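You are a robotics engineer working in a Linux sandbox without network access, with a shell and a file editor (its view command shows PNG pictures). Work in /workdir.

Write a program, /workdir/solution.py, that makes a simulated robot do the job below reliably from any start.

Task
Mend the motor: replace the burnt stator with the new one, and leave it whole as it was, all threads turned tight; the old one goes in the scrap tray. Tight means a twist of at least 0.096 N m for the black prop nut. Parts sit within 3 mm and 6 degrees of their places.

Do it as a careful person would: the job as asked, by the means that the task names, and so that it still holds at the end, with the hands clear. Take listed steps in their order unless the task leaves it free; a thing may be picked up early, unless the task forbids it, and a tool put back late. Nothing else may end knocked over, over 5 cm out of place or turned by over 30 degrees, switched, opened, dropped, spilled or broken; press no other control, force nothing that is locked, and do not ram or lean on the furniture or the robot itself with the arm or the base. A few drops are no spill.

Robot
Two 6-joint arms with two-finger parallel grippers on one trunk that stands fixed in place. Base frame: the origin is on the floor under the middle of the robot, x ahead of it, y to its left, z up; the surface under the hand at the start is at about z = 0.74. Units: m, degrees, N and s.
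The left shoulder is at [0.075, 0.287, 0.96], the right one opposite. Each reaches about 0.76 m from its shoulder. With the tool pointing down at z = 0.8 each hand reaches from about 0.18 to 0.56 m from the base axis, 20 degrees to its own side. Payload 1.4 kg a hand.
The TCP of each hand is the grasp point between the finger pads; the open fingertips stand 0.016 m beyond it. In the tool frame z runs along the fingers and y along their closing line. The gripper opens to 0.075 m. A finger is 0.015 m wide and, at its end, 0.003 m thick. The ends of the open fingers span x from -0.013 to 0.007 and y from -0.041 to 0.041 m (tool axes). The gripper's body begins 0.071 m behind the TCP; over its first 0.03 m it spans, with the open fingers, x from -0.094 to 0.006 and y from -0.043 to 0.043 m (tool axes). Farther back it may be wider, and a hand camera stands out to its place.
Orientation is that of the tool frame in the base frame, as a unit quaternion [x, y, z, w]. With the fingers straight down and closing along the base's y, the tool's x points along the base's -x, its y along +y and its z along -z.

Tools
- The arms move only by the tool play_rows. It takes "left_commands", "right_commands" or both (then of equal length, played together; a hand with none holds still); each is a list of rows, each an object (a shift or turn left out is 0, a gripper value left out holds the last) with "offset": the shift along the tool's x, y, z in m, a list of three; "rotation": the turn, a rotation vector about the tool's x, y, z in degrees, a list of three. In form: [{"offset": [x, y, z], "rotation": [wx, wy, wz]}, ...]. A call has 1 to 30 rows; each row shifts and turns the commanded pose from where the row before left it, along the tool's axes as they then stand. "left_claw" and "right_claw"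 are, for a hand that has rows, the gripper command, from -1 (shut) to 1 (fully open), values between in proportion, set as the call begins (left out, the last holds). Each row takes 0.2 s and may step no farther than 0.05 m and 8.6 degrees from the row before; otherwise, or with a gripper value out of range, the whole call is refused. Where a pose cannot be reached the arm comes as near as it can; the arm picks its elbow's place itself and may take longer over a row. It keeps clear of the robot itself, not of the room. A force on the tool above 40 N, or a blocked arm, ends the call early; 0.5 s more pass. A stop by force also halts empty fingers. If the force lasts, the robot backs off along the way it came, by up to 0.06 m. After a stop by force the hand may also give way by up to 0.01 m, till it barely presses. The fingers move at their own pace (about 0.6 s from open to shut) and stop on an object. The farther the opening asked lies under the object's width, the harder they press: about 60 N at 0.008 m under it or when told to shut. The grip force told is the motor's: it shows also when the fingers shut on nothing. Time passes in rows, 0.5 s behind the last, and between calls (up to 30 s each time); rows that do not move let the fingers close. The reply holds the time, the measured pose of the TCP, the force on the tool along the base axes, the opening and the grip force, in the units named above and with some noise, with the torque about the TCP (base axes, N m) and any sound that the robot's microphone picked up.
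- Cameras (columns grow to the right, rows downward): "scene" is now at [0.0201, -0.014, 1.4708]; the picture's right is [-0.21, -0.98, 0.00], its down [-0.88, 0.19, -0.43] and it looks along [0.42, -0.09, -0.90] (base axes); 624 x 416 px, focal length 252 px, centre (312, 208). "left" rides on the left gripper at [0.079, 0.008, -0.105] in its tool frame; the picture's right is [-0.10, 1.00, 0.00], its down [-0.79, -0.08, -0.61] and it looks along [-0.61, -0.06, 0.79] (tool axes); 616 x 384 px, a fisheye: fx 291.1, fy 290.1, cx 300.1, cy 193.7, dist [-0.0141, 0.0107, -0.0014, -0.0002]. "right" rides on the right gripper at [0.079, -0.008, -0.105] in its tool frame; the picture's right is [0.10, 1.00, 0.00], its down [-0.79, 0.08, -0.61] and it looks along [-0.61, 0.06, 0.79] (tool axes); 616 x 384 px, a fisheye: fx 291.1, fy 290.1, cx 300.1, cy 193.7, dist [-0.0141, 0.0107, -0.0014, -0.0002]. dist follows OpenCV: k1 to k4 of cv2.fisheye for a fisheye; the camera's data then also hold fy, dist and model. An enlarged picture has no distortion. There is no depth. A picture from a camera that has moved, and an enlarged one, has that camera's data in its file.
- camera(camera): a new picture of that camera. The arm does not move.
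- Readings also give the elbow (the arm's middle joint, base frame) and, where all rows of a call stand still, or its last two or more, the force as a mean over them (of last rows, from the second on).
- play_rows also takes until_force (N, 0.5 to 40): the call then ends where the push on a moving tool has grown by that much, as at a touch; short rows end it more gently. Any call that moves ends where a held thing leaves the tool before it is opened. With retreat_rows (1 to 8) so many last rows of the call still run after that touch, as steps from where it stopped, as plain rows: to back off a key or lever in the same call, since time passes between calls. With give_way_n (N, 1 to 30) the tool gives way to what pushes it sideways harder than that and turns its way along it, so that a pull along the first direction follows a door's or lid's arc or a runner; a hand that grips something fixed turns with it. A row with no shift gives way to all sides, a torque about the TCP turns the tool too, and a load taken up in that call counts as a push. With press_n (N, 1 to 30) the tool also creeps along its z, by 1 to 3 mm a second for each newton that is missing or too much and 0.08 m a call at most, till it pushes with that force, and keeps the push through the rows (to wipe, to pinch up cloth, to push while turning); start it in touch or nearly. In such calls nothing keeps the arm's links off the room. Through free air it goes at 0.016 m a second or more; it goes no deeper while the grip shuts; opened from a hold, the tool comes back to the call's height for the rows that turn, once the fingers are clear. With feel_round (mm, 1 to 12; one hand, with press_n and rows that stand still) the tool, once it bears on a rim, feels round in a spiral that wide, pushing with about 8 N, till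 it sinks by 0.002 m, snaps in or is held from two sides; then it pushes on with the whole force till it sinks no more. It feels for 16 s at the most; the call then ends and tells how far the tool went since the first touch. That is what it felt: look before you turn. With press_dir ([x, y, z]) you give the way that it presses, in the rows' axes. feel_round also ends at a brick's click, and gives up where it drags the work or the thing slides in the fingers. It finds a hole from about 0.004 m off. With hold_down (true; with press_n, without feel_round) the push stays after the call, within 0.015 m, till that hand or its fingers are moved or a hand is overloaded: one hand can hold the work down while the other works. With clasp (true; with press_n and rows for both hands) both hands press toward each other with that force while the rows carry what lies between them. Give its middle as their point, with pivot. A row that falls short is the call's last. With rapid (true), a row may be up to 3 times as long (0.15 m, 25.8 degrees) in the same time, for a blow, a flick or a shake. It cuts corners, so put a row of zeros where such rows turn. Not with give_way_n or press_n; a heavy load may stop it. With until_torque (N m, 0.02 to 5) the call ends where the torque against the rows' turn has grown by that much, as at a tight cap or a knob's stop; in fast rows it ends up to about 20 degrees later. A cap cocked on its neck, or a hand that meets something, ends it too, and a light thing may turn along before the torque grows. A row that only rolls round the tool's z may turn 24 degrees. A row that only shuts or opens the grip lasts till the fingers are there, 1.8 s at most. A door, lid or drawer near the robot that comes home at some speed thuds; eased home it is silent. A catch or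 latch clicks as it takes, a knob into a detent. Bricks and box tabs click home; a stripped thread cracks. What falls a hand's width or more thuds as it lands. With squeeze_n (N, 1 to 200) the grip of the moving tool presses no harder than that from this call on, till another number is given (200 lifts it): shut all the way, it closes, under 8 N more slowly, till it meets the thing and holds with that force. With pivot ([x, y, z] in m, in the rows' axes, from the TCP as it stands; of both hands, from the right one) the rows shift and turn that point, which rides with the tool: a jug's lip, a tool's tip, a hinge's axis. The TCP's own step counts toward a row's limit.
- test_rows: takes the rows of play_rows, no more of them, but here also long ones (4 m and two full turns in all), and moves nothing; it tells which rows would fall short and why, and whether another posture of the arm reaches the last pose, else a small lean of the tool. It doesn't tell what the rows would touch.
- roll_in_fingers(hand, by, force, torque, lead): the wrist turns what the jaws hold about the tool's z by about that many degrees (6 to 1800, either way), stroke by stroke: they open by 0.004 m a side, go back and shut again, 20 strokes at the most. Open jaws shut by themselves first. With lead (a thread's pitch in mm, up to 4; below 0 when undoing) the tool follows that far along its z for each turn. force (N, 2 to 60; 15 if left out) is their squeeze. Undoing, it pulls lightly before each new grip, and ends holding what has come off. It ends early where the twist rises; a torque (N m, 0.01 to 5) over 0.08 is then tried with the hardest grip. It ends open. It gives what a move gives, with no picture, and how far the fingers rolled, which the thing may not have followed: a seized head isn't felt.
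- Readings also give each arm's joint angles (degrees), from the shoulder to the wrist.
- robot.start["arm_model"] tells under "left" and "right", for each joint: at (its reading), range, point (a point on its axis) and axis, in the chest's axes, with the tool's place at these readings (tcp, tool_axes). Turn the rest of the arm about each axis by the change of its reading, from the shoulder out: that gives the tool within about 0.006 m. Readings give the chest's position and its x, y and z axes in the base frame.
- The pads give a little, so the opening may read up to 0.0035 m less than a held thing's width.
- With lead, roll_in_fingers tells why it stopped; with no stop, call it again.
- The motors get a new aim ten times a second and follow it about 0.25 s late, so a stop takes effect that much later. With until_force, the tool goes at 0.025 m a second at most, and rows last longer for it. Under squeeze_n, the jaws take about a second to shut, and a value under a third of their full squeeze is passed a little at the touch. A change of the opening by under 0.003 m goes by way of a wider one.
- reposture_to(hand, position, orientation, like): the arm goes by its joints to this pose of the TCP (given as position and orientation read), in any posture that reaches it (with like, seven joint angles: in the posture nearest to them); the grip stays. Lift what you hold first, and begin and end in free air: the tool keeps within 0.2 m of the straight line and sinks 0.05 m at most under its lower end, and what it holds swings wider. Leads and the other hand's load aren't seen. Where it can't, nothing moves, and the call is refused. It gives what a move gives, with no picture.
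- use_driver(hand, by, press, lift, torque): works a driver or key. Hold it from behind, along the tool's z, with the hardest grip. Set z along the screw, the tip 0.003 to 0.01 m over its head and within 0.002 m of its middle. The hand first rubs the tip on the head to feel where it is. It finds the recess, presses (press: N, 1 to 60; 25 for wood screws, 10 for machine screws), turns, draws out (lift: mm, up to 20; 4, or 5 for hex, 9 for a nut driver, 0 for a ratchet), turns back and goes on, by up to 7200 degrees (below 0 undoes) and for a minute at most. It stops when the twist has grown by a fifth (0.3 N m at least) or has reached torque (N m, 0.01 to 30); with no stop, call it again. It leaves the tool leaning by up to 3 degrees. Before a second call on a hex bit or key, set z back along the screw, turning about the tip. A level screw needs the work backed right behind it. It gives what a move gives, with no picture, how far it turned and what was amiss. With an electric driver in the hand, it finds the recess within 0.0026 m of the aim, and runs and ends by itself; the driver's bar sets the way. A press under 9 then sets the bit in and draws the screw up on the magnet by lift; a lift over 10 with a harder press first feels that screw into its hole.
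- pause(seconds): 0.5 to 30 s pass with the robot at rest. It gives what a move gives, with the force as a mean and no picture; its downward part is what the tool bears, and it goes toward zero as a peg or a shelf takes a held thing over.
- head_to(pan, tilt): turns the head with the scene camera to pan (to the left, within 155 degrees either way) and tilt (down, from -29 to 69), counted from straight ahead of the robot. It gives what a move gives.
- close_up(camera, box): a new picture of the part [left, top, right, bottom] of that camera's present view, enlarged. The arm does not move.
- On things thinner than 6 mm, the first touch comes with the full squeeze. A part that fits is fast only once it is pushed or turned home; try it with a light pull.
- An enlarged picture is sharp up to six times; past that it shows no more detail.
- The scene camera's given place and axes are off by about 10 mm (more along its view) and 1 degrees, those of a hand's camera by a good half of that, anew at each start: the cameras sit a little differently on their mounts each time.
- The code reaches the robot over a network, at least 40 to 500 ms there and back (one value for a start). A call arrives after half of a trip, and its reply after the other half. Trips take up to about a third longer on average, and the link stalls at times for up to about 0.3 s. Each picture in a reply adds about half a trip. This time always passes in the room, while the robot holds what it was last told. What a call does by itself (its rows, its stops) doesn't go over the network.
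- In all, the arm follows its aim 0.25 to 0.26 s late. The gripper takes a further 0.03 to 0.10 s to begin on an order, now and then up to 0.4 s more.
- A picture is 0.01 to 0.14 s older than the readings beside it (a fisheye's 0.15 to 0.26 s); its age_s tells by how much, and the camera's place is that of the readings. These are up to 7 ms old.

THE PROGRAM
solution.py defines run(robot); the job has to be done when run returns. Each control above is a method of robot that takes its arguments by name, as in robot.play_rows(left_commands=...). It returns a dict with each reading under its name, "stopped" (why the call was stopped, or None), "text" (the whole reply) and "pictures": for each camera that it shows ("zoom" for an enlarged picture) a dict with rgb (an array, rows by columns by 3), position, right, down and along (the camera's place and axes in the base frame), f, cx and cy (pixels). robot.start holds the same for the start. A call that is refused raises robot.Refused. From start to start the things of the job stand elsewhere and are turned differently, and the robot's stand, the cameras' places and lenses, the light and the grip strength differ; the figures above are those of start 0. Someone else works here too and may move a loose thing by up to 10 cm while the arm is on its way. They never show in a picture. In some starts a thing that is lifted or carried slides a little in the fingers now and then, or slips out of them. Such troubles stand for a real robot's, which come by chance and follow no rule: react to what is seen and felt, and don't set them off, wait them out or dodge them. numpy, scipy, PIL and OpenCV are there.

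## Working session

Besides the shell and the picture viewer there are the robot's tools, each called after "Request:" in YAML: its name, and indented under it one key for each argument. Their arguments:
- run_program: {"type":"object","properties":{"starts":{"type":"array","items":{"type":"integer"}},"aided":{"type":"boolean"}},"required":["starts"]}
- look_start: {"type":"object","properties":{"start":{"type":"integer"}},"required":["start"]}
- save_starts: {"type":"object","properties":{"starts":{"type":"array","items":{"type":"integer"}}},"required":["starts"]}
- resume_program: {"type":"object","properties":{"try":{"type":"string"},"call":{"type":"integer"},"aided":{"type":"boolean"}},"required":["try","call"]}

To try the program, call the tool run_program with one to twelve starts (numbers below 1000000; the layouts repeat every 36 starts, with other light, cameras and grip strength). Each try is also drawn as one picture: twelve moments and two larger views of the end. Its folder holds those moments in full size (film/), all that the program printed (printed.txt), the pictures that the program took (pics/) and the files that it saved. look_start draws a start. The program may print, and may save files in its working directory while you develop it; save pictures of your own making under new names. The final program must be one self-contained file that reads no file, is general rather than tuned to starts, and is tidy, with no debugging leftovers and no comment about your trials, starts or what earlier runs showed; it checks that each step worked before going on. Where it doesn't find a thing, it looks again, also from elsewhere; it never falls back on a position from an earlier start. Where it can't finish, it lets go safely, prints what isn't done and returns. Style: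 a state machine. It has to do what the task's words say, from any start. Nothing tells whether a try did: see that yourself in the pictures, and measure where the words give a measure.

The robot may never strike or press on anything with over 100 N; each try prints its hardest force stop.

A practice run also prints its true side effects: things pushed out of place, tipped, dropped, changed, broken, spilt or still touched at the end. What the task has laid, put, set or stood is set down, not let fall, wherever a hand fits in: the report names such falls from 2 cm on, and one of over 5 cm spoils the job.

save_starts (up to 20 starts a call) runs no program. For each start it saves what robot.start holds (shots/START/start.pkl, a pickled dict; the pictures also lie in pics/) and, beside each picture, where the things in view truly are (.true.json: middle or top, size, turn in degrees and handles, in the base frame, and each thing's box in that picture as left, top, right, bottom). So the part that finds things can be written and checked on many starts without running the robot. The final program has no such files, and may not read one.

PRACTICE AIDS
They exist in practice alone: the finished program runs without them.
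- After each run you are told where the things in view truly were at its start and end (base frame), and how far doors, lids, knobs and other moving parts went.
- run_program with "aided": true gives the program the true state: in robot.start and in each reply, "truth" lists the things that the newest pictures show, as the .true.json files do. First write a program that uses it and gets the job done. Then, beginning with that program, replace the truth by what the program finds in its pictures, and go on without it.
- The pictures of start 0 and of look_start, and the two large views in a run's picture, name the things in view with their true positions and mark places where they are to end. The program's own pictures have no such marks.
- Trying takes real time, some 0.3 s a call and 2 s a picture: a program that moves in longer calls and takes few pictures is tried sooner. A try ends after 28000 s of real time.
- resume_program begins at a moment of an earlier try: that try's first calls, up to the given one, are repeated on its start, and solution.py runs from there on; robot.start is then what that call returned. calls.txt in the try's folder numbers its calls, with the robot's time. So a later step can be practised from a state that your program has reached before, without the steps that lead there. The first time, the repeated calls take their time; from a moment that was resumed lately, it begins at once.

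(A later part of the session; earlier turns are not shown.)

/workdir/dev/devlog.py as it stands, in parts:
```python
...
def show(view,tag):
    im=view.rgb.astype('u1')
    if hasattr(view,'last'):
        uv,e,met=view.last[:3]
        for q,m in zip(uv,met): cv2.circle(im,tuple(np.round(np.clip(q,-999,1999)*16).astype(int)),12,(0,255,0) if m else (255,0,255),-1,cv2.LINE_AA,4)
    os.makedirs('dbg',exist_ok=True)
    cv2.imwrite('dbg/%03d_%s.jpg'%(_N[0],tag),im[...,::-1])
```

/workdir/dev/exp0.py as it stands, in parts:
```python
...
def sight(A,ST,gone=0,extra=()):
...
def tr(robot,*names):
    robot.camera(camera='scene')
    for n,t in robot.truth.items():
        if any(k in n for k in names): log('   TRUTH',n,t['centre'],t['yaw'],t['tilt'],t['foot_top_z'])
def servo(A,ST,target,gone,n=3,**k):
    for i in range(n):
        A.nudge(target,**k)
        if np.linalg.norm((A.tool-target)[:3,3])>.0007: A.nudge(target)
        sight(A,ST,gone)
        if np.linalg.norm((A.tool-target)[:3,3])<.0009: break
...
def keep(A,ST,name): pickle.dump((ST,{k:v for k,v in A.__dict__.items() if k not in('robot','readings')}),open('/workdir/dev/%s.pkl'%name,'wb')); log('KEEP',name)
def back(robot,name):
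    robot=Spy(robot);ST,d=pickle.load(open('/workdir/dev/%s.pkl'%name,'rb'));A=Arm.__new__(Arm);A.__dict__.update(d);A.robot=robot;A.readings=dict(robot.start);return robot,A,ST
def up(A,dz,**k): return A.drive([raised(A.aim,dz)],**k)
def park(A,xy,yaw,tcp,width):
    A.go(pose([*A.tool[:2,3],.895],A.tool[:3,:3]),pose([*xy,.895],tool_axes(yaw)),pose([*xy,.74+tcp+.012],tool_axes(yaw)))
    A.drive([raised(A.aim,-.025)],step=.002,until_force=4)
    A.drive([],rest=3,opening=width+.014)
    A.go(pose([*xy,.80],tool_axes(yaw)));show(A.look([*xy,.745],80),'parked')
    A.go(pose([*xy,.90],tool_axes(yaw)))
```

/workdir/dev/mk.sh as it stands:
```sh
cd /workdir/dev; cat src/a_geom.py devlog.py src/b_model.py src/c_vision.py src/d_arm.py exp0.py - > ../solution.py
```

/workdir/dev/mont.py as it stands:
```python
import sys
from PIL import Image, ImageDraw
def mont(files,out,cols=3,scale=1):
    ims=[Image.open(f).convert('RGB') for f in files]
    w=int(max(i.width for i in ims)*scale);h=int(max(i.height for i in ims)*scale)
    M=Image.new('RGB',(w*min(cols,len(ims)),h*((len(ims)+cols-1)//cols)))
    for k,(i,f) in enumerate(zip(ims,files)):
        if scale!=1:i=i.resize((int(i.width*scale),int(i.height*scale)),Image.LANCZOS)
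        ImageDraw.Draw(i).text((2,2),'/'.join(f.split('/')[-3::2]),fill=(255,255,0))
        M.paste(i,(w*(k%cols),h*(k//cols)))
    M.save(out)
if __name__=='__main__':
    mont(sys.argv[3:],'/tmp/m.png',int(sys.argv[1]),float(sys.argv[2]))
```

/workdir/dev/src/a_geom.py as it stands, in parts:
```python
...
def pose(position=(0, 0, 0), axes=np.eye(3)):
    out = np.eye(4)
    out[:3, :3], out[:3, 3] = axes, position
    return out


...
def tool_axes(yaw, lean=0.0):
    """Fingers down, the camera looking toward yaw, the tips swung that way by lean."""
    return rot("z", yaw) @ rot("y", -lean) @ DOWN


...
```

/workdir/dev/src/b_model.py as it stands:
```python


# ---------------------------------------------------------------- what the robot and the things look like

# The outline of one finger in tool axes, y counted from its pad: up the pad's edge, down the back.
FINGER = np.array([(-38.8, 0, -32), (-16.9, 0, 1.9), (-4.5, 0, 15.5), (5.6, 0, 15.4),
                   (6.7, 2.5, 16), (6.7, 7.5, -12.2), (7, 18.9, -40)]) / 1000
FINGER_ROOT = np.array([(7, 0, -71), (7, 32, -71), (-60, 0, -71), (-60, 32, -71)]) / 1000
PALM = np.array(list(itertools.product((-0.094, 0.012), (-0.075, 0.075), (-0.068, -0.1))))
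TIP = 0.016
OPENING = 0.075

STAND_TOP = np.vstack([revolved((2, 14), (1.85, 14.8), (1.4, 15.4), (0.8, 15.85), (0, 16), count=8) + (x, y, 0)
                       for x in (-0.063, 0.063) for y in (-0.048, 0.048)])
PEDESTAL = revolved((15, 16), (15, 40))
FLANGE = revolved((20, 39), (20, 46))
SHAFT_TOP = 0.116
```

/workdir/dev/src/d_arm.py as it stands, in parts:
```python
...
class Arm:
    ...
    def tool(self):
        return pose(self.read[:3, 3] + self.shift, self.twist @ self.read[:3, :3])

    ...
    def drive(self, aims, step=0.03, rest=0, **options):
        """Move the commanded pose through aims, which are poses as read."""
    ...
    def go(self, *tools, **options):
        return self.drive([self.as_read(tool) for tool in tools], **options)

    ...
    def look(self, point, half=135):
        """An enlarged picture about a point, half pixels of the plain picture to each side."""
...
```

Request:
resume_program:
  try: "008_start13"
  call: 59
  aided: true

```text
start 13: the program ran to its end; ended at 424 s after 19 calls; force stops 0; side effects: mr nut is still touched; picture: runs/009_start13/film.png
truly, at the start (base frame, m): motor test stand middle [0.399, -0.198, 0.798], turned -95.0 degrees; stator middle [0.345, 0.002, 0.748], turned -134.0 degrees; motor bell middle [0.399, -0.198, 0.805], turned -95.0 degrees; long propeller middle [0.399, -0.198, 0.821], turned -5.0 degrees; orange collar middle [0.399, -0.198, 0.83], turned -95.0 degrees; black prop nut middle [0.399, -0.198, 0.841], turned -95.0 degrees; red spinner middle [0.399, -0.198, 0.858], turned -95.0 degrees; burnt stator middle [0.399, -0.198, 0.794], turned -95.0 degrees; scrap top [0.479, -0.022, 0.744], turned 94.0 degrees; red motor arm middle [0.34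, -0.47, 0.76], turned -45.0 degrees; silver motor arm middle [0.296, -0.514, 0.76], turned -45.0 degrees; silver motor arm middle [0.252, -0.557, 0.76], turned -45.0 degrees; blue flight controller middle [0.439, -0.577, 0.744], turned -135.0 degrees; red motor arm middle [0.208, -0.601, 0.76], turned -45.0 degrees; scrap tray middle [0.479, -0.022, 0.752], turned 94.0 degrees; motor leaflet middle [0.702, -0.248, 0.873], turned -130.0 degrees
truly, at the end (base frame, m): motor test stand middle [0.399, -0.198, 0.798], turned -95.0 degrees; stator middle [0.345, 0.002, 0.748], turned -134.0 degrees; motor bell middle [0.399, -0.198, 0.805], turned -95.0 degrees; long propeller middle [0.399, -0.198, 0.821], turned -7.0 degrees; orange collar middle [0.399, -0.198, 0.83], turned -97.0 degrees; black prop nut middle [0.399, -0.198, 0.852], turned 120.0 degrees; red spinner middle [0.297, -0.101, 0.75], turned -95.0 degrees; burnt stator middle [0.399, -0.198, 0.794], turned -95.0 degrees; scrap top [0.479, -0.022, 0.744], turned 94.0 degrees; scrap tray middle [0.479, -0.022, 0.752], turned 94.0 degrees; motor leaflet middle [0.702, -0.248, 0.873], turned -130.0 degrees; red motor arm middle [0.34, -0.47, 0.76], turned -45.0 degrees; silver motor arm middle [0.296, -0.514, 0.76], turned -45.0 degrees; blue flight controller middle [0.439, -0.577, 0.744], turned -135.0 degrees; silver motor arm middle [0.252, -0.557, 0.76], turned -45.0 degrees
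 .2 play r 5  t 283.9 p [ 400.6 -198.4  856.9] lag [ 1.6 -0.4 -2.1] F [-0.3, 0.1, -0.8] Tz 0.0 w 37.4 0.0 
 .3 play r 1  t 284.8 p [ 396.4 -199.1  860.2] lag [-1.  -1.5 -1. ] F [1.9, 0.8, 0.3] Tz -0.04 w 37.4 0.1 
[4] sight [1.   0.97 1.  ] moved [ 1.4 -2.6 -0.1] rel [ -1.2  -3.7 120.1] z [-0.3 -0.4]
 .5 play r 1  t 285.8 p [ 399.8 -198.1  861.5] lag [-0.2 -1.6  1.5] F [-1.4, -0.4, -0.4] Tz 0.0 w 37.4 0.1 
 .6 play r 1  t 286.6 p [ 398.8 -198.   859.1] lag [-0.4 -1.6  1.6] F [0.5, 0.4, -0.2] Tz -0.01 w 37.4 0.1 
[7] sight [1.   0.97 1.  ] moved [-0.7 -0.1  0.9] rel [ -0.9  -0.  120. ] z [-0.1  0.2]
 .8 roll r 0 {'by': -720, 'lead': -1.0, 'force': 20} t 357.4 p [ 398.8 -199.   869. ] lag [ 0.3 -2.6 10.6] F [0.9, -0.3, -1.2] Tz 0.01 w 36.2 0.1 fingers rolled: -521.0 | strokes: 8
[9]    TRUTH black prop nut [0.399, -0.198, 0.847] -88.0 0 [0.841, 0.853]
 .12 play r 3  t 359.1 p [ 397.3 -196.1  861.8] lag [-1.7  1.9  2.8] F [-0.3, -0.3, 0.5] Tz -0.02 w 36.2 0.1 
 .13 play r 1  t 359.9 p [ 399.6 -198.   859.3] lag [-1.1  1.8  3.1] F [-0.8, -0.4, 0.4] Tz 0.01 w 36.2 0.1 
[14] sight [0.94 0.97 1.  ] moved [-0.8  1.   0.1] rel [ -0.1   0.9 119.4] z [-0.4  0.1]
 .15 play r 1  t 360.9 p [ 399.4 -198.   858.7] lag [-0.7  1.8  2.8] F [0.2, 0.7, -0.5] Tz -0.02 w 36.2 0.0 
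[16] sight [1. 1. 1.] moved [ 0.7  0.6 -0.1] rel [  1.1   0.7 118.6] z [0.  0.1]
 .17 roll r 0 {'by': -720, 'lead': -1.0, 'force': 20} t 423.3 p [ 400.5 -194.2  863.3] lag [-0.3  4.9  7.5] F [-1.1, -0.1, -1.0] Tz -0.03 w 23.0 15.9 fingers rolled: -631.0 | strokes: 7 | stopped: it has come off its thread and is still held
[18]    TRUTH black prop nut [0.399, -0.198, 0.852] 120.0 2 [0.846, 0.859]
[19] KEEP k3
```

```bash
cd /workdir; tail -4 runs/009_start13/calls.txt; sh dev/mk.sh <<'E'
def run(robot):
    robot,A,ST=back(robot,'k3');A.aim=A.read
    at=lambda z,yaw=20:pose(ST[:3,3]+[0,0,z],tool_axes(yaw))
    up(A,.008,step=.002);show(A.look(A.tool[:3,3]-[0,0,.02],55),'held')
    up(A,.02,step=.002);show(A.look(A.tool[:3,3]-[0,0,.02],55),'held')
    up(A,.02,step=.004);show(A.look(ST[:3,3]+[0,0,.105],35),'shaft')
    park(A,[.27,-.16],20,.0195,.024);tr(robot,'nut')
    A.go(at(.16),at(.145),opening=.04);sight(A,ST,2);show(A.look(ST[:3,3]+[0,0,.10],35),'collar')
    servo(A,ST,at(.122),2,1);servo(A,ST,at(.1035),2,2)
    A.drive([],rest=6,opening=0,squeeze_n=15)
    up(A,.045,step=.003);show(A.look(A.tool[:3,3]-[0,0,.02],55),'held')
    park(A,[.26,-.22],20,.0175,.019);tr(robot,'collar','prope')
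    A.go(at(.16),at(.145),opening=.04);sight(A,ST,3);show(A.look(ST[:3,3]+[0,0,.09],35),'prop')
    A.go(at(.14,85),opening=.05);sight(A,ST,3);servo(A,ST,at(.115,85),3,1);servo(A,ST,at(.094,85),3,2)
    keep(A,ST,'k4')
    A.drive([],rest=6,opening=0,squeeze_n=15);show(A.look(A.tool[:3,3]-[0,0,.02],55),'held')
    up(A,.02,step=.003);tr(robot,'prope','bell')
    up(A,.035,step=.003);show(A.look(A.tool[:3,3]-[0,0,.02],100),'held');tr(robot,'prope','bell')
    keep(A,ST,'k5');A.drive([],rest=1)
E
```

```text
75 361.0 s close_up
76 423.3 s roll_in_fingers
77 423.4 s camera
78 423.6 s close_up
```

Request:
resume_program:
  try: "009_start13"
  call: 76
  aided: true

```text
start 13: the program ran to its end; ended at 487 s after 57 calls; force stops 0; side effects: mr prop is still touched; picture: runs/010_start13/film.png
truly, at the start (base frame, m): motor test stand middle [0.399, -0.198, 0.798], turned -95.0 degrees; stator middle [0.345, 0.002, 0.748], turned -134.0 degrees; motor bell middle [0.399, -0.198, 0.805], turned -95.0 degrees; long propeller middle [0.399, -0.198, 0.821], turned -5.0 degrees; orange collar middle [0.399, -0.198, 0.83], turned -95.0 degrees; black prop nut middle [0.399, -0.198, 0.841], turned -95.0 degrees; red spinner middle [0.399, -0.198, 0.858], turned -95.0 degrees; burnt stator middle [0.399, -0.198, 0.794], turned -95.0 degrees; scrap top [0.479, -0.022, 0.744], turned 94.0 degrees; red motor arm middle [0.34, -0.47, 0.76], turned -45.0 degrees; silver motor arm middle [0.296, -0.514, 0.76], turned -45.0 degrees; silver motor arm middle [0.252, -0.557, 0.76], turned -45.0 degrees; blue flight controller middle [0.439, -0.577, 0.744], turned -135.0 degrees; red motor arm middle [0.208, -0.601, 0.76], turned -45.0 degrees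; scrap tray middle [0.479, -0.022, 0.752], turned 94.0 degrees; motor leaflet middle [0.702, -0.248, 0.873], turned -130.0 degrees
truly, at the end (base frame, m): motor test stand middle [0.399, -0.198, 0.798], turned -95.0 degrees; stator middle [0.345, 0.002, 0.748], turned -134.0 degrees; motor bell middle [0.399, -0.198, 0.805], turned -95.0 degrees; long propeller middle [0.4, -0.197, 0.874], turned -6.0 degrees; orange collar middle [0.259, -0.22, 0.744], turned -98.0 degrees; black prop nut middle [0.268, -0.164, 0.746], turned 28.0 degrees; red spinner middle [0.297, -0.101, 0.75], turned -95.0 degrees; burnt stator middle [0.399, -0.198, 0.794], turned -95.0 degrees; scrap top [0.479, -0.022, 0.744], turned 94.0 degrees; scrap tray middle [0.479, -0.022, 0.752], turned 94.0 degrees; motor leaflet middle [0.702, -0.248, 0.873], turned -130.0 degrees; red motor arm middle [0.34, -0.47, 0.76], turned -45.0 degrees; silver motor arm middle [0.296, -0.514, 0.76], turned -45.0 degrees; blue flight controller middle [0.439, -0.577, 0.744], turned -135.0 degrees; silver motor arm middle [0.252, -0.557, 0.76], turned -45.0 degrees
[-0.2, 0.3, 0.6] Tz 0.01 w 32.9 0.1 
 .32 play r 2  t 464.8 p [ 264.1 -218.3  797.1] lag [ 4.1  1.7 -2.9] F [-1.2, -0.7, -0.9] Tz 0.06 w 32.9 0.1 
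 .34 play r 4  t 466.3 p [ 264.7 -217.6  895.8] lag [ 4.7  2.4 -4.2] F [-0.6, 0.3, -1.5] Tz 0.01 w 32.9 0.1 
[35]    TRUTH long propeller [0.399, -0.198, 0.821] -7.0 0 [0.816, 0.826]
[35]    TRUTH orange collar [0.259, -0.22, 0.744] -98.0 0 [0.74, 0.749]
 .36 play r 6 {'right_claw': 0.067} t 468.3 p [ 396.8 -197.1  885.9] lag [-2.2  0.9  0.9] F [-0.5, 0.1, 0.6] Tz -0.02 w 40.0 0.0 
[37] sight [1. 1.] moved [0.3 1.4 1.9] rel [ -1.9   2.3 147.8] z [0.6 0.2]
 .39 play r 9 {'right_claw': 0.333} t 471.1 p [ 395.7 -198.3  879.5] lag [-3.3 -0.3 -0.5] F [1.3, 1.5, -0.5] Tz 0.03 w 49.9 0.0 
[40] sight [0.92 1.  ] moved [-3.6 -3.5 -0.4] rel [ -6.9  -3.7 139.2] z [-0.2 -0.4]
 .41 play r 1  t 472.2 p [ 399.4 -200.2  858.4] lag [-2.9 -2.5  2.9] F [0.1, -0.6, 0.4] Tz -0.03 w 49.9 0.0 
 .42 play r 1  t 473.0 p [ 402.7 -197.7  854.5] lag [ 0.9 -2.2  2.3] F [-0.4, -0.3, 0.6] Tz 0.0 w 49.9 0.0 
[43] sight [0.88 1.  ] moved [ 0.4 -1.1  1.2] rel [  4.2  -0.8 115.7] z [ 0.7 -0.2]
 .44 play r 1  t 474.1 p [ 397.6 -199.6  835.2] lag [-0.6 -3.8  3.5] F [-0.3, 0.4, 0.1] Tz 0.04 w 49.9 0.1 
 .45 play r 1  t 474.9 p [ 399.8 -197.8  832.7] lag [ 0.2 -3.7  2.2] F [-0.9, -1.0, -0.3] Tz 0.0 w 49.9 0.1 
[46] sight [0.89 1.  ] moved [ 0.4  0.5 -0.5] rel [ 1.1  0.6 92.2] z [0.3 0.2]
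 .47 play r 1  t 476.0 p [ 399.7 -197.4  832. ] lag [ 0.9 -3.   0.2] F [1.0, 0.3, 0.2] Tz 0.02 w 49.9 0.1 
 .48 play r 1  t 476.8 p [ 399.3 -196.5  832.3] lag [ 1.2 -1.5 -1.6] F [-1.1, -0.4, -0.8] Tz 0.0 w 49.9 0.0 
[49] sight [0.86 1.  ] moved [ 0.4 -0.4 -0.7] rel [ 0.7  1.2 91.6] z [0.3 0.2]
[49] KEEP k4
 .50 play r 6 {'squeeze_n': 15, 'right_claw': -1.0} t 480.7 p [ 399.5 -196.9  833.3] lag [ 1.  -1.6  0.1] F [-1.0, -0.9, 0.1] Tz -0.01 w 21.2 14.7 
 .52 play r 7  t 482.9 p [ 399.5 -195.5  850.6] lag [ 1.  -0.2 -2.6] F [0.2, 0.6, -0.9] Tz 0.02 w 21.2 14.4 
[53]    TRUTH motor bell [0.399, -0.198, 0.805] -95.0 0 [0.794, 0.816]
[53]    TRUTH long propeller [0.399, -0.198, 0.838] -6.0 0 [0.833, 0.843]
 .54 play r 12  t 486.0 p [ 400.3 -195.4  886.1] lag [ 1.8 -0.1 -2.1] F [0.5, 0.4, 0.0] Tz 0.0 w 21.2 14.0 
[56]    TRUTH motor bell [0.399, -0.198, 0.805] -95.0 0 [0.794, 0.816]
[56]    TRUTH long propeller [0.4, -0.197, 0.874] -6.0 0 [0.869, 0.879]
[56] KEEP k5
 .57 play r 1  t 487.1 p [ 400.  -195.6  886.4] lag [ 1.5 -0.3 -1.8] F [2.0, 0.2, -1.5] Tz 0.01 w 21.2 14.9
```

```bash
cd /workdir; head -32 runs/010_start13/printed.txt | cut -c1-200 | grep -v "play r 1 "; ls runs/010_start13/dbg | grep -v stand | tr '\n' ' '; rm -f /tmp/m.png; python3 dev/mont.py 4 0.7 $(ls runs/010_start13/dbg/* | grep -v stand); tail -2 runs/010_start13/calls.txt
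```

```text
 .1 play r 5  t 424.9 p [ 400.6 -194.5  870.5] lag [ 0.  -0.4 -0.7] F [0.1, -0.1, -1.7] Tz 0.01 w 23.0 15.8 
 .3 play r 11  t 427.9 p [ 400.2 -194.8  890. ] lag [-0.4 -0.7 -1.2] F [-0.5, -0.3, -1.2] Tz 0.02 w 23.0 15.9 
 .5 play r 6  t 429.9 p [ 400.7 -194.6  910. ] lag [ 0.1 -0.5 -1.2] F [-0.1, 0.3, -1.7] Tz 0.02 w 23.0 15.8 
 .7 play r 18  t 434.3 p [ 265.  -163.6  774.8] lag [-5.  -3.6  3.3] F [-0.7, 0.0, 0.0] Tz -0.02 w 23.0 16.2 
 .8 play r 13 {'until_force': 4} t 436.9 p [ 268.6 -162.   758.9] lag [-1.4 -2.  12.4] F [-1.4, 0.7, 2.9] Tz -0.01 w 23.0 16.2 stopped in row 10 (right hand): the force on the tool changed by as much 
 .9 play r 3 {'right_claw': 0.013} t 438.3 p [ 270.  -161.3  759.3] lag [1.4 0.7 0.4] F [-1.0, -1.2, 0.1] Tz 0.02 w 38.2 0.0 
 .10 play r 2  t 439.3 p [ 274.7 -157.   798.6] lag [ 4.7  3.  -1.4] F [0.3, 0.1, -1.0] Tz 0.02 w 38.2 0.0 
 .12 play r 4  t 440.9 p [ 273.9 -156.6  898.8] lag [ 3.9  3.4 -1.2] F [0.3, 0.4, 0.3] Tz 0.03 w 38.2 0.1 
[13]    TRUTH black prop nut [0.268, -0.164, 0.746] 28.0 0 [0.74, 0.752]
 .14 play r 6 {'right_claw': 0.067} t 442.8 p [ 396.7 -197.6  888.2] lag [-2.3  0.4  3.2] F [-0.3, 0.2, 1.2] Tz -0.01 w 40.1 0.0 
[15] sight [0.85 1.   0.98] moved [1.1 0.2 1.3] rel [ -1.2   0.6 149.4] z [ 0.4 -0.3]
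[19] sight [0.62 1.   1.  ] moved [-2.  -0.3 -1.4] rel [  0.1   0.2 118. ] z [-0.1 -0.2]
[22] sight [0.52 0.98 1.  ] moved [0.9 0.7 0.3] rel [  1.7   0.4 103.1] z [0.5 0.2]
[25] sight [0.48 0.98 1.  ] moved [ 0.5 -0.4 -1. ] rel [  0.9  -0.2 100.8] z [0.1 0.2]
 .26 play r 6 {'squeeze_n': 15, 'right_claw': -1.0} t 452.8 p [ 400.3 -198.5  841.6] lag [ 1.7 -0.1  0.4] F [0.3, -0.6, 0.1] Tz 0.0 w 17.8 15.1 
 .27 play r 16  t 456.6 p [ 400.9 -198.4  884.7] lag [ 2.3  0.  -1.5] F [0.4, 0.4, -0.7] Tz 0.04 w 17.8 14.3 
 .29 play r 11  t 459.6 p [ 254.8 -220.5  772.9] lag [-5.2 -0.5  3.4] F [0.1, 0.3, 0.5] Tz -0.01 w 17.8 15.0 
 .30 play r 13 {'until_force': 4} t 462.4 p [ 260.  -218.7  755.3] lag [-0.   1.3 10.8] F [-2.0, 0.6, 1.0] Tz -0.01 w 17.8 14.9 stopped in row 10 (right hand): the force on the tool changed by as much
 .31 play r 3 {'right_claw': -0.12} t 463.8 p [ 260.2 -218.8  755.4] lag [ 0.2 -0.1  0.1] F [-0.2, 0.3, 0.6] Tz 0.01 w 32.9 0.1 
 .32 play r 2  t 464.8 p [ 264.1 -218.3  797.1] lag [ 4.1  1.7 -2.9] F [-1.2, -0.7, -0.9] Tz 0.06 w 32.9 0.1 
 .34 play r 4  t 466.3 p [ 264.7 -217.6  895.8] lag [ 4.7  2.4 -4.2] F [-0.6, 0.3, -1.5] Tz 0.01 w 32.9 0.1 
[35]    TRUTH long propeller [0.399, -0.198, 0.821] -7.0 0 [0.816, 0.826]
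[35]    TRUTH orange collar [0.259, -0.22, 0.744] -98.0 0 [0.74, 0.749]
 .36 play r 6 {'right_claw': 0.067} t 468.3 p [ 396.8 -197.1  885.9] lag [-2.2  0.9  0.9] F [-0.5, 0.1, 0.6] Tz -0.02 w 40.0 0.0 
[37] sight [1. 1.] moved [0.3 1.4 1.9] rel [ -1.9   2.3 147.8] z [0.6 0.2]
 .39 play r 9 {'right_claw': 0.333} t 471.1 p [ 395.7 -198.3  879.5] lag [-3.3 -0.3 -0.5] F [1.3, 1.5, -0.5] Tz 0.03 w 49.9 0.0 
002_held.jpg 004_held.jpg 006_shaft.jpg 011_parked.jpg 016_collar.jpg 028_held.jpg 033_parked.jpg 038_prop.jpg 051_held.jpg 055_held.jpg 132 486.3 s camera
133 487.1 s play_rows
```

View /tmp/m.png

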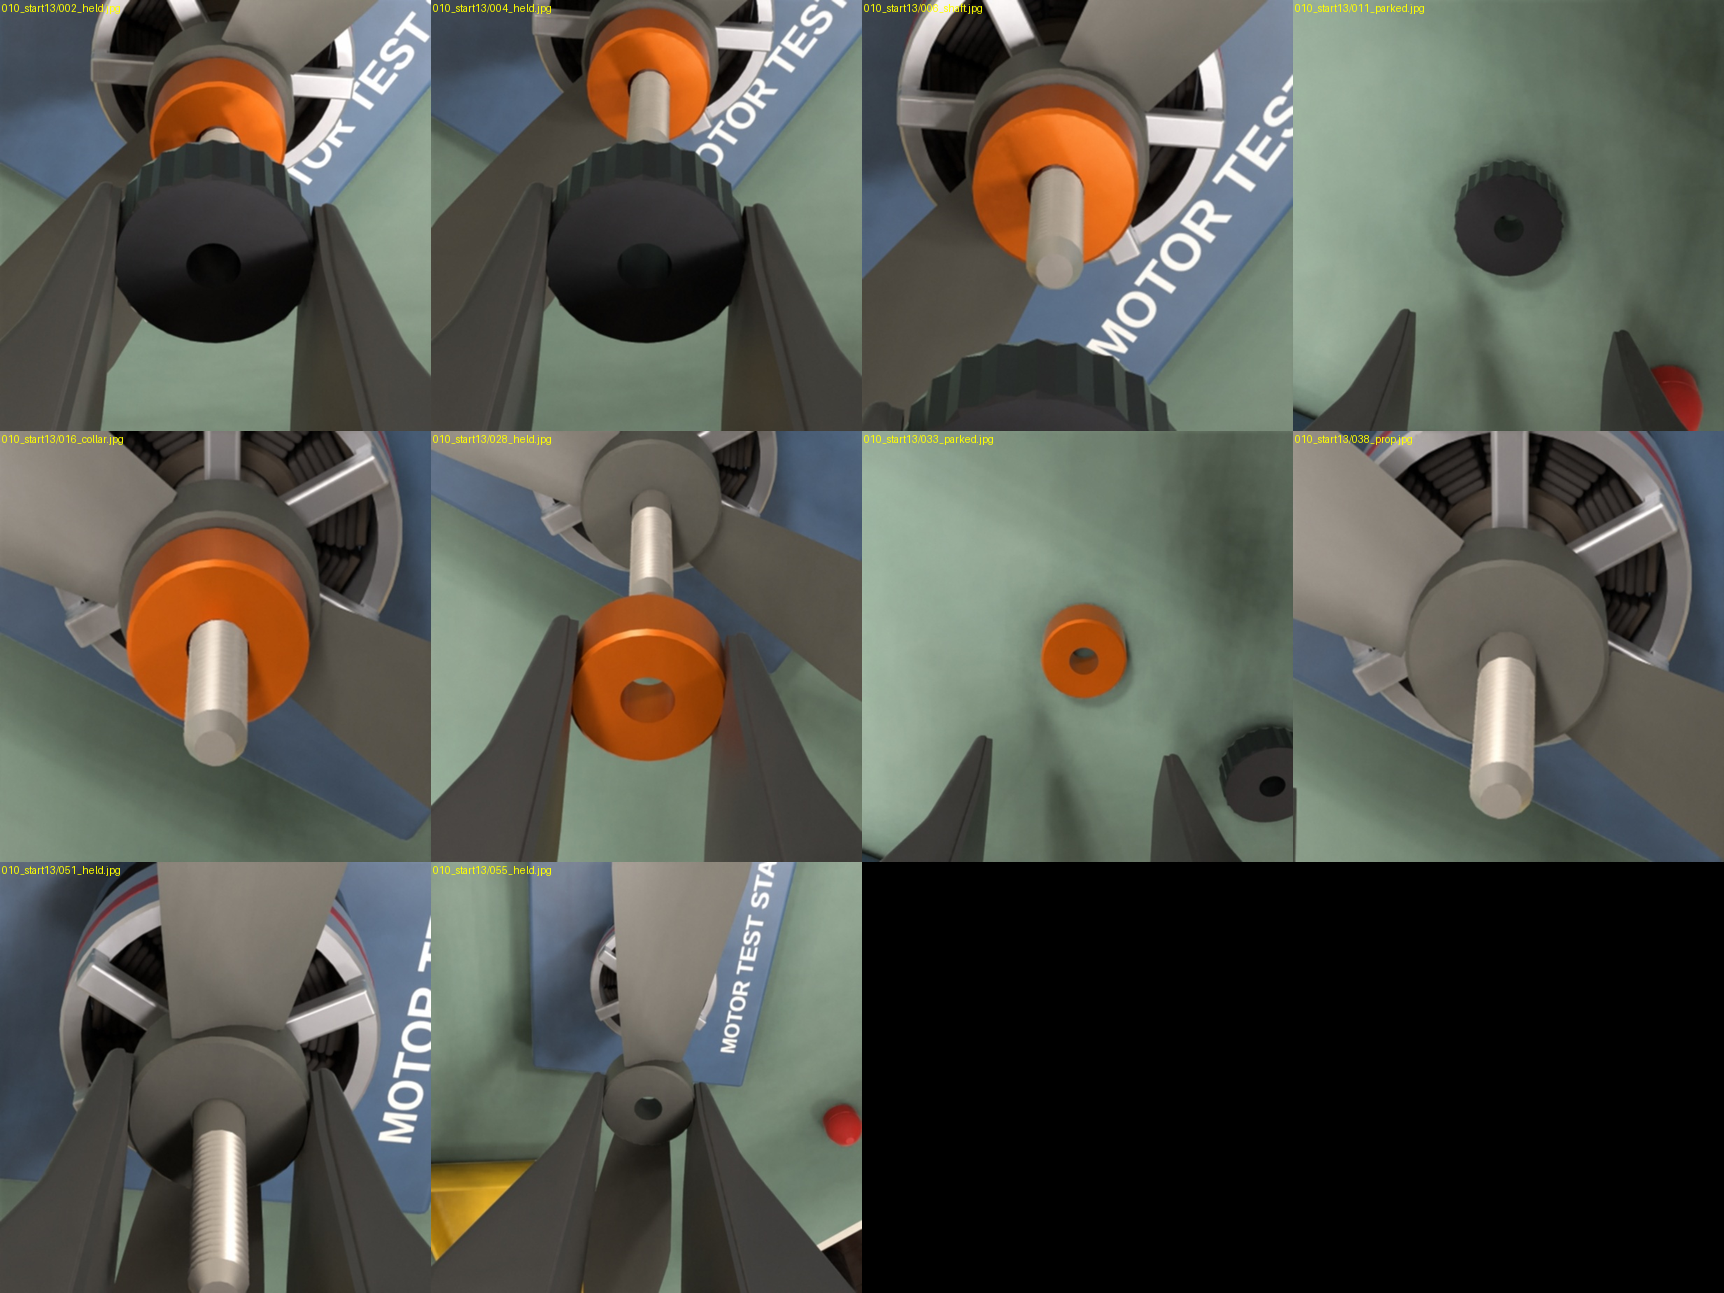

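```bash
cd /workdir; sh dev/mk.sh <<'E'
def run(robot):
    robot,A,ST=back(robot,'k5')
    at=lambda z,yaw=20:pose(ST[:3,3]+[0,0,z],tool_axes(yaw))
    park(A,[.50,-.21],85,.0175,.022);tr(robot,'prope')
    A.go(at(.16),at(.135),opening=.062);sight(A,ST,4);show(A.look(ST[:3,3]+[0,0,.08],45),'bell')
    servo(A,ST,at(.10),4,1);servo(A,ST,at(.0725),4,2)
    A.drive([],rest=6,opening=0,squeeze_n=20)
    for i in range(3): up(A,.007,step=.002)
    tr(robot,'bell','burnt','stand')
    up(A,.055,step=.004);show(A.look(A.tool[:3,3]-[0,0,.02],70),'held');tr(robot,'bell','burnt')
    park(A,[.28,-.30],20,.0185,.042);tr(robot,'bell')
    A.go(at(.16),at(.125),opening=.06);sight(A,ST,5);show(A.look(ST[:3,3]+[0,0,.075],45),'stator')
    servo(A,ST,at(.095),5,1);servo(A,ST,at(.065),5,2)
    A.drive([],rest=6,opening=0,squeeze_n=20)
    for i in range(3): up(A,.007,step=.002)
    tr(robot,'burnt','stand');show(A.look(A.tool[:3,3]-[0,0,.02],70),'held')
    up(A,.06,step=.004);show(A.look(A.tool[:3,3]-[0,0,.02],70),'held');tr(robot,'burnt')
    park(A,[.479,-.022],20,.023,.035);tr(robot,'burnt')
    A.go(at(.16),at(.11),opening=.06);sight(A,ST,5);show(A.look(ST[:3,3]+[0,0,.055],35),'post')
    A.go(at(.16),pose(ST[:3,3]+[-.03,0,.13],tool_axes(0,45)));show(A.look(ST[:3,3]+[0,0,.075],75),'post')
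    A.go(at(.17));keep(A,ST,'k6')
E
```

```text
(no output)
```

Request:
resume_program:
  try: "010_start13"
  call: 133
  aided: true

```text
start 13: the program ran to its end; ended at 564 s after 67 calls; force stops 0; side effects: mr burnt was dropped, not set down; picture: runs/011_start13/film.png
truly, at the start (base frame, m): motor test stand middle [0.399, -0.198, 0.798], turned -95.0 degrees; stator middle [0.345, 0.002, 0.748], turned -134.0 degrees; motor bell middle [0.399, -0.198, 0.805], turned -95.0 degrees; long propeller middle [0.399, -0.198, 0.821], turned -5.0 degrees; orange collar middle [0.399, -0.198, 0.83], turned -95.0 degrees; black prop nut middle [0.399, -0.198, 0.841], turned -95.0 degrees; red spinner middle [0.399, -0.198, 0.858], turned -95.0 degrees; burnt stator middle [0.399, -0.198, 0.794], turned -95.0 degrees; scrap top [0.479, -0.022, 0.744], turned 94.0 degrees; red motor arm middle [0.34, -0.47, 0.76], turned -45.0 degrees; silver motor arm middle [0.296, -0.514, 0.76], turned -45.0 degrees; silver motor arm middle [0.252, -0.557, 0.76], turned -45.0 degrees; blue flight controller middle [0.439, -0.577, 0.744], turned -135.0 degrees; red motor arm middle [0.208, -0.601, 0.76], turned -45.0 degrees; scrap tray middle [0.479, -0.022, 0.752], turned 94.0 degrees; motor leaflet middle [0.702, -0.248, 0.873], turned -130.0 degrees
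truly, at the end (base frame, m): motor test stand middle [0.399, -0.198, 0.798], turned -95.0 degrees; stator middle [0.345, 0.002, 0.748], turned -134.0 degrees; motor bell middle [0.279, -0.304, 0.751], turned -95.0 degrees; long propeller middle [0.501, -0.209, 0.745], turned -7.0 degrees; orange collar middle [0.259, -0.22, 0.744], turned -98.0 degrees; black prop nut middle [0.268, -0.164, 0.746], turned 28.0 degrees; red spinner middle [0.297, -0.101, 0.75], turned -95.0 degrees; burnt stator middle [0.643, -0.055, 0.748], turned -109.0 degrees; scrap top [0.479, -0.022, 0.744], turned 94.0 degrees; scrap tray middle [0.479, -0.022, 0.752], turned 94.0 degrees; red motor arm middle [0.34, -0.47, 0.76], turned -45.0 degrees; motor leaflet middle [0.702, -0.248, 0.873], turned -130.0 degrees; silver motor arm middle [0.296, -0.514, 0.76], turned -45.0 degrees; blue flight controller middle [0.439, -0.577, 0.744], turned -135.0 degrees; silver motor arm middle [0.252, -0.557, 0.76], turned -45.0 degrees; green canopy middle [0.389, -0.641, 0.75], turned -135.0 degrees
20, 'right_claw': -1.0} t 538.8 p [ 397.6 -197.4  804.4] lag [-0.3  0.6 -0.4] F [0.3, 1.0, 0.8] Tz 0.01 w 34.0 15.9 
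 .47 play r 4  t 540.2 p [ 397.6 -197.1  809.3] lag [-0.3  0.9 -2.5] F [-1.1, -0.3, -1.7] Tz -0.01 w 34.0 16.0 
 .48 play r 4  t 542.2 p [ 398.  -197.7  817.3] lag [ 0.1  0.3 -1.5] F [1.5, 0.1, -0.7] Tz -0.03 w 34.0 15.6 
 .49 play r 4  t 543.6 p [ 397.8 -197.   822.9] lag [-0.1  1.  -2.9] F [0.2, 0.3, -1.5] Tz 0.02 w 34.0 15.6 
[50]    TRUTH motor test stand [0.399, -0.198, 0.798] -95.0 0 [0.74, 0.856]
[50]    TRUTH burnt stator [0.399, -0.198, 0.812] -95.0 0 [0.804, 0.821]
 .52 play r 16  t 547.7 p [ 399.1 -197.   883.2] lag [ 1.2  1.  -2.6] F [-0.9, 0.2, -1.0] Tz 0.04 w 34.0 16.2 
[54]    TRUTH burnt stator [0.4, -0.198, 0.873] -95.0 0 [0.865, 0.881]
 .55 play r 13  t 550.6 p [452.5 -69.8 892.8] lag [-26.5 -47.8 117.8] F [0.4, -0.6, -1.7] Tz 0.08 w 34.0 15.7 right hand out of reach, approached as far as the arm can: row 7 (row 7: joint 4 at its end (1 is at the shoulder); short by 0.028 m and 0.0 degrees)
 .56 play r 13 {'until_force': 4} t 552.4 p [451.2 -69.7 884. ] lag [-27.8 -47.7 134. ] F [1.0, 1.0, -0.9] Tz 0.04 w 34.0 16.1 stopped in row 6 (right hand): the force on the tool changed by as much as was asked; the commanded pose now lies on the row's line, as far along as the tool got
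 .57 play r 3 {'right_claw': 0.307} t 553.8 p [451.  -70.5 883.6] lag [-0.2 -0.8 -0.4] F [0.6, 0.5, 0.7] Tz 0.03 w 49.1 0.0 heard: thud
 .58 play r 4  t 555.0 p [468.  -44.8 845.3] lag [-11.  -22.8  45.3] F [-1.3, -0.5, -0.2] Tz 0.01 w 49.1 0.1 right hand out of reach, approached as far as the arm can: row 3 (row 3: joint 4 at its end (1 is at the shoulder); short by 0.026 m and 0.0 degrees)
 .60 play r 4  t 556.0 p [463.3 -47.7 856.4] lag [-15.7 -25.7 -43.6] F [1.8, 1.2, -1.2] Tz 0.02 w 49.1 0.0 right hand out of reach, approached as far as the arm can: row 1 (row 1: joint 4 at its end (1 is at the shoulder); short by 0.009 m and 0.0 degrees)
[61]    TRUTH burnt stator [0.643, -0.055, 0.748] -109.0 0 [0.74, 0.756]
 .62 play r 9 {'right_claw': 0.6} t 558.5 p [ 381.6 -224.1  810.4] lag [-17.4 -26.1 -39.6] F [-0.3, -0.2, 0.2] Tz -0.01 w 60.1 0.2 
[63] sight [0.97] moved [-3.2 -2.8  3.4] rel [-20.6 -28.8  73.9] z [-0.8  0.1]
 .65 play r 9  t 561.3 p [ 344.5 -224.5  818.1] lag [-24.5 -26.5 -51.9] F [0.5, 0.4, -0.6] Tz 0.0 w 60.1 0.2 
 .67 play r 7  t 563.5 p [ 393.3 -222.6  866.7] lag [ -5.7 -24.6 -43.3] F [-2.0, 0.6, -0.1] Tz -0.02 w 60.1 0.1 
[67] KEEP k6
```

```bash
cd /workdir; head -48 runs/011_start13/printed.txt | cut -c1-170 | grep -v "play r 1 "; rm -f /tmp/m.png; python3 dev/mont.py 4 0.7 $(ls runs/011_start13/dbg/* | grep -v stand); tail -2 runs/011_start13/calls.txt
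```

```text
 .1 play r 10  t 489.7 p [ 496.4 -209.9  774.3] lag [-3.6  0.1  4.8] F [-0.4, -0.1, 0.2] Tz -0.03 w 21.2 14.2 
 .2 play r 13 {'until_force': 4} t 492.6 p [ 501.8 -209.5  756.8] lag [ 1.8  0.5 12.3] F [-2.4, -0.5, 0.7] Tz -0.03 w 21.2 14.0 stopped in row 12 (right hand): the force 
 .3 play r 3 {'right_claw': -0.04} t 494.1 p [ 499.5 -210.8  754.8] lag [-2.3 -1.3 -2. ] F [-0.9, -0.1, 0.4] Tz -0.01 w 36.2 0.0 
 .4 play r 2  t 495.1 p [ 502.  -210.2  794.9] lag [ 2.  -0.2 -5.1] F [-0.6, 0.2, -1.1] Tz -0.05 w 36.2 0.1 
 .6 play r 4  t 496.7 p [ 503.1 -207.8  896.6] lag [ 3.1  2.2 -3.4] F [0.7, 1.3, -0.4] Tz 0.02 w 36.2 0.1 
[7]    TRUTH long propeller [0.501, -0.209, 0.745] -7.0 0 [0.74, 0.75]
 .8 play r 10 {'right_claw': 0.653} t 499.4 p [ 393.8 -200.6  877.2] lag [-5.2 -2.6  2.2] F [0.4, -0.6, 0.0] Tz 0.03 w 62.3 0.0 
[9] sight [0.86 0.98] moved [-0.8  2.4  2.7] rel [ -6.   -0.2 139.9] z [-1.5 -0.3]
 .11 play r 2  t 500.8 p [ 400.1 -197.5  841.2] lag [-4.  -2.1  3.3] F [0.1, 0.1, 0.8] Tz 0.01 w 62.3 0.1 
[13] sight [0.7 1. ] moved [ 1.6  1.6 -3.1] rel [ 4.5  2.  94.6] z [1.1 0.3]
[16] sight [0.63 1.  ] moved [ 0.8 -1.6  0.2] rel [ 0.5 -0.8 70.8] z [-0.2 -0. ]
[19] sight [0.66 1.  ] moved [ 0.  -0.5 -1.1] rel [ 0.3 -0.1 70.6] z [-0.2 -0.2]
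 .20 play r 6 {'squeeze_n': 20, 'right_claw': -1.0} t 509.4 p [ 399.3 -198.2  810.7] lag [-1.7 -1.9 -1.5] F [0.6, -0.5, 0.0] Tz -0.03 w 41.0 15.8 
 .21 play r 4  t 510.8 p [ 399.5 -197.7  815.7] lag [-1.5 -1.4 -3.5] F [0.0, 0.0, -1.8] Tz -0.04 w 41.0 16.2 
 .22 play r 4  t 512.2 p [ 399.3 -197.6  822.9] lag [-1.7 -1.3 -3.3] F [-0.1, -0.3, -1.8] Tz 0.0 w 41.0 16.1 
 .23 play r 4  t 513.6 p [ 399.5 -197.5  829. ] lag [-1.5 -1.2 -4.2] F [-0.1, -0.2, -1.0] Tz -0.04 w 41.0 16.4 
[24]    TRUTH motor test stand [0.399, -0.198, 0.798] -95.0 0 [0.74, 0.856]
[24]    TRUTH motor bell [0.399, -0.198, 0.823] -95.0 0 [0.812, 0.834]
[24]    TRUTH burnt stator [0.399, -0.198, 0.794] -95.0 0 [0.786, 0.802]
 .25 play r 14  t 517.1 p [ 401.2 -197.2  883. ] lag [ 0.2 -0.9 -5.2] F [-0.2, 0.1, -1.7] Tz -0.02 w 41.0 16.2 
[27]    TRUTH motor bell [0.401, -0.197, 0.877] -95.0 1 [0.866, 0.888]
[27]    TRUTH burnt stator [0.399, -0.198, 0.794] -95.0 0 [0.786, 0.802]
 .28 play r 12  t 520.5 p [ 274.3 -303.7  771.3] lag [-5.7 -3.7  0.8] F [0.1, 1.0, 0.2] Tz -0.01 w 41.0 16.5 
 .29 play r 13 {'until_force': 4} t 523.1 p [ 279.7 -304.1  755.6] lag [-0.3 -4.1 10.1] F [-1.1, 1.0, 0.0] Tz -0.01 w 41.0 15.9 stopped in row 10 (right hand): the force 
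 .30 play r 3 {'right_claw': 0.493} t 524.5 p [ 278.5 -303.9  755.2] lag [-1.2  0.2 -0.4] F [0.2, 0.7, -0.3] Tz -0.02 w 56.2 0.0 
 .31 play r 2  t 525.6 p [ 284.3 -301.   796.5] lag [ 4.3 -1.  -3.5] F [-0.5, -0.9, -0.6] Tz 0.02 w 56.2 0.1 
 .33 play r 4  t 527.1 p [ 287.7 -301.5  896.4] lag [ 7.7 -1.5 -3.6] F [-0.1, 0.2, 0.2] Tz 0.0 w 56.2 0.1 
[34]    TRUTH motor bell [0.279, -0.304, 0.751] -95.0 0 [0.74, 0.762]
 .35 play r 8 {'right_claw': 0.6} t 529.4 p [ 395.9 -199.2  867.7] lag [-3.1 -1.2  2.7] F [-0.4, -0.2, 1.2] Tz 0.04 w 60.1 0.1 
[36] sight [0.98] moved [-2.2 -0.7  3.4] rel [ -5.3  -1.9 131.2] z [-0.3 -0.5]
 .38 play r 2  t 530.8 p [ 399.4 -197.8  835.2] lag [-2.7 -0.9  2.9] F [-1.0, -0.8, 1.7] Tz 0.02 w 60.1 0.1 
[39] sight [0.98] moved [-0.3  0.2 -0.1] rel [ 0.1  0.4 95.1] z [ 0.1 -0.4]
 .40 play r 2  t 532.1 p [ 399.3 -197.8  804.1] lag [-2.4 -0.7  2. ] F [0.1, 0.2, 1.4] Tz 0.02 w 60.1 0.0 
[42] sight [0.94] moved [ 1.8  1.9 -2.5] rel [ 5.   2.4 61. ] z [1.3 0.5]
[45] sight [0.94] moved [ 0.8  0.6 -0.9] rel [ 0.1  0.4 64. ] z [-0.2  0.1]
 .46 play r 6 {'squeeze_n': 20, 'right_claw': -1.0} t 538.8 p [ 397.6 -197.4  804.4] lag [-0.3  0.6 -0.4] F [0.3, 1.0, 0.8] Tz 0.01 w 34.0 15.9 
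 .47 play r 4  t 540.2 p [ 397.6 -197.1  809.3] lag [-0.3  0.9 -2.5] F [-1.1, -0.3, -1.7] Tz -0.01 w 34.0 16.0 
 .48 play r 4  t 542.2 p [ 398.  -197.7  817.3] lag [ 0.1  0.3 -1.5] F [1.5, 0.1, -0.7] Tz -0.03 w 34.0 15.6 
 .49 play r 4  t 543.6 p [ 397.8 -197.   822.9] lag [-0.1  1.  -2.9] F [0.2, 0.3, -1.5] Tz 0.02 w 34.0 15.6 
[50]    TRUTH motor test stand [0.399, -0.198, 0.798] -95.0 0 [0.74, 0.856]
199 561.4 s close_up
200 563.5 s play_rows
```

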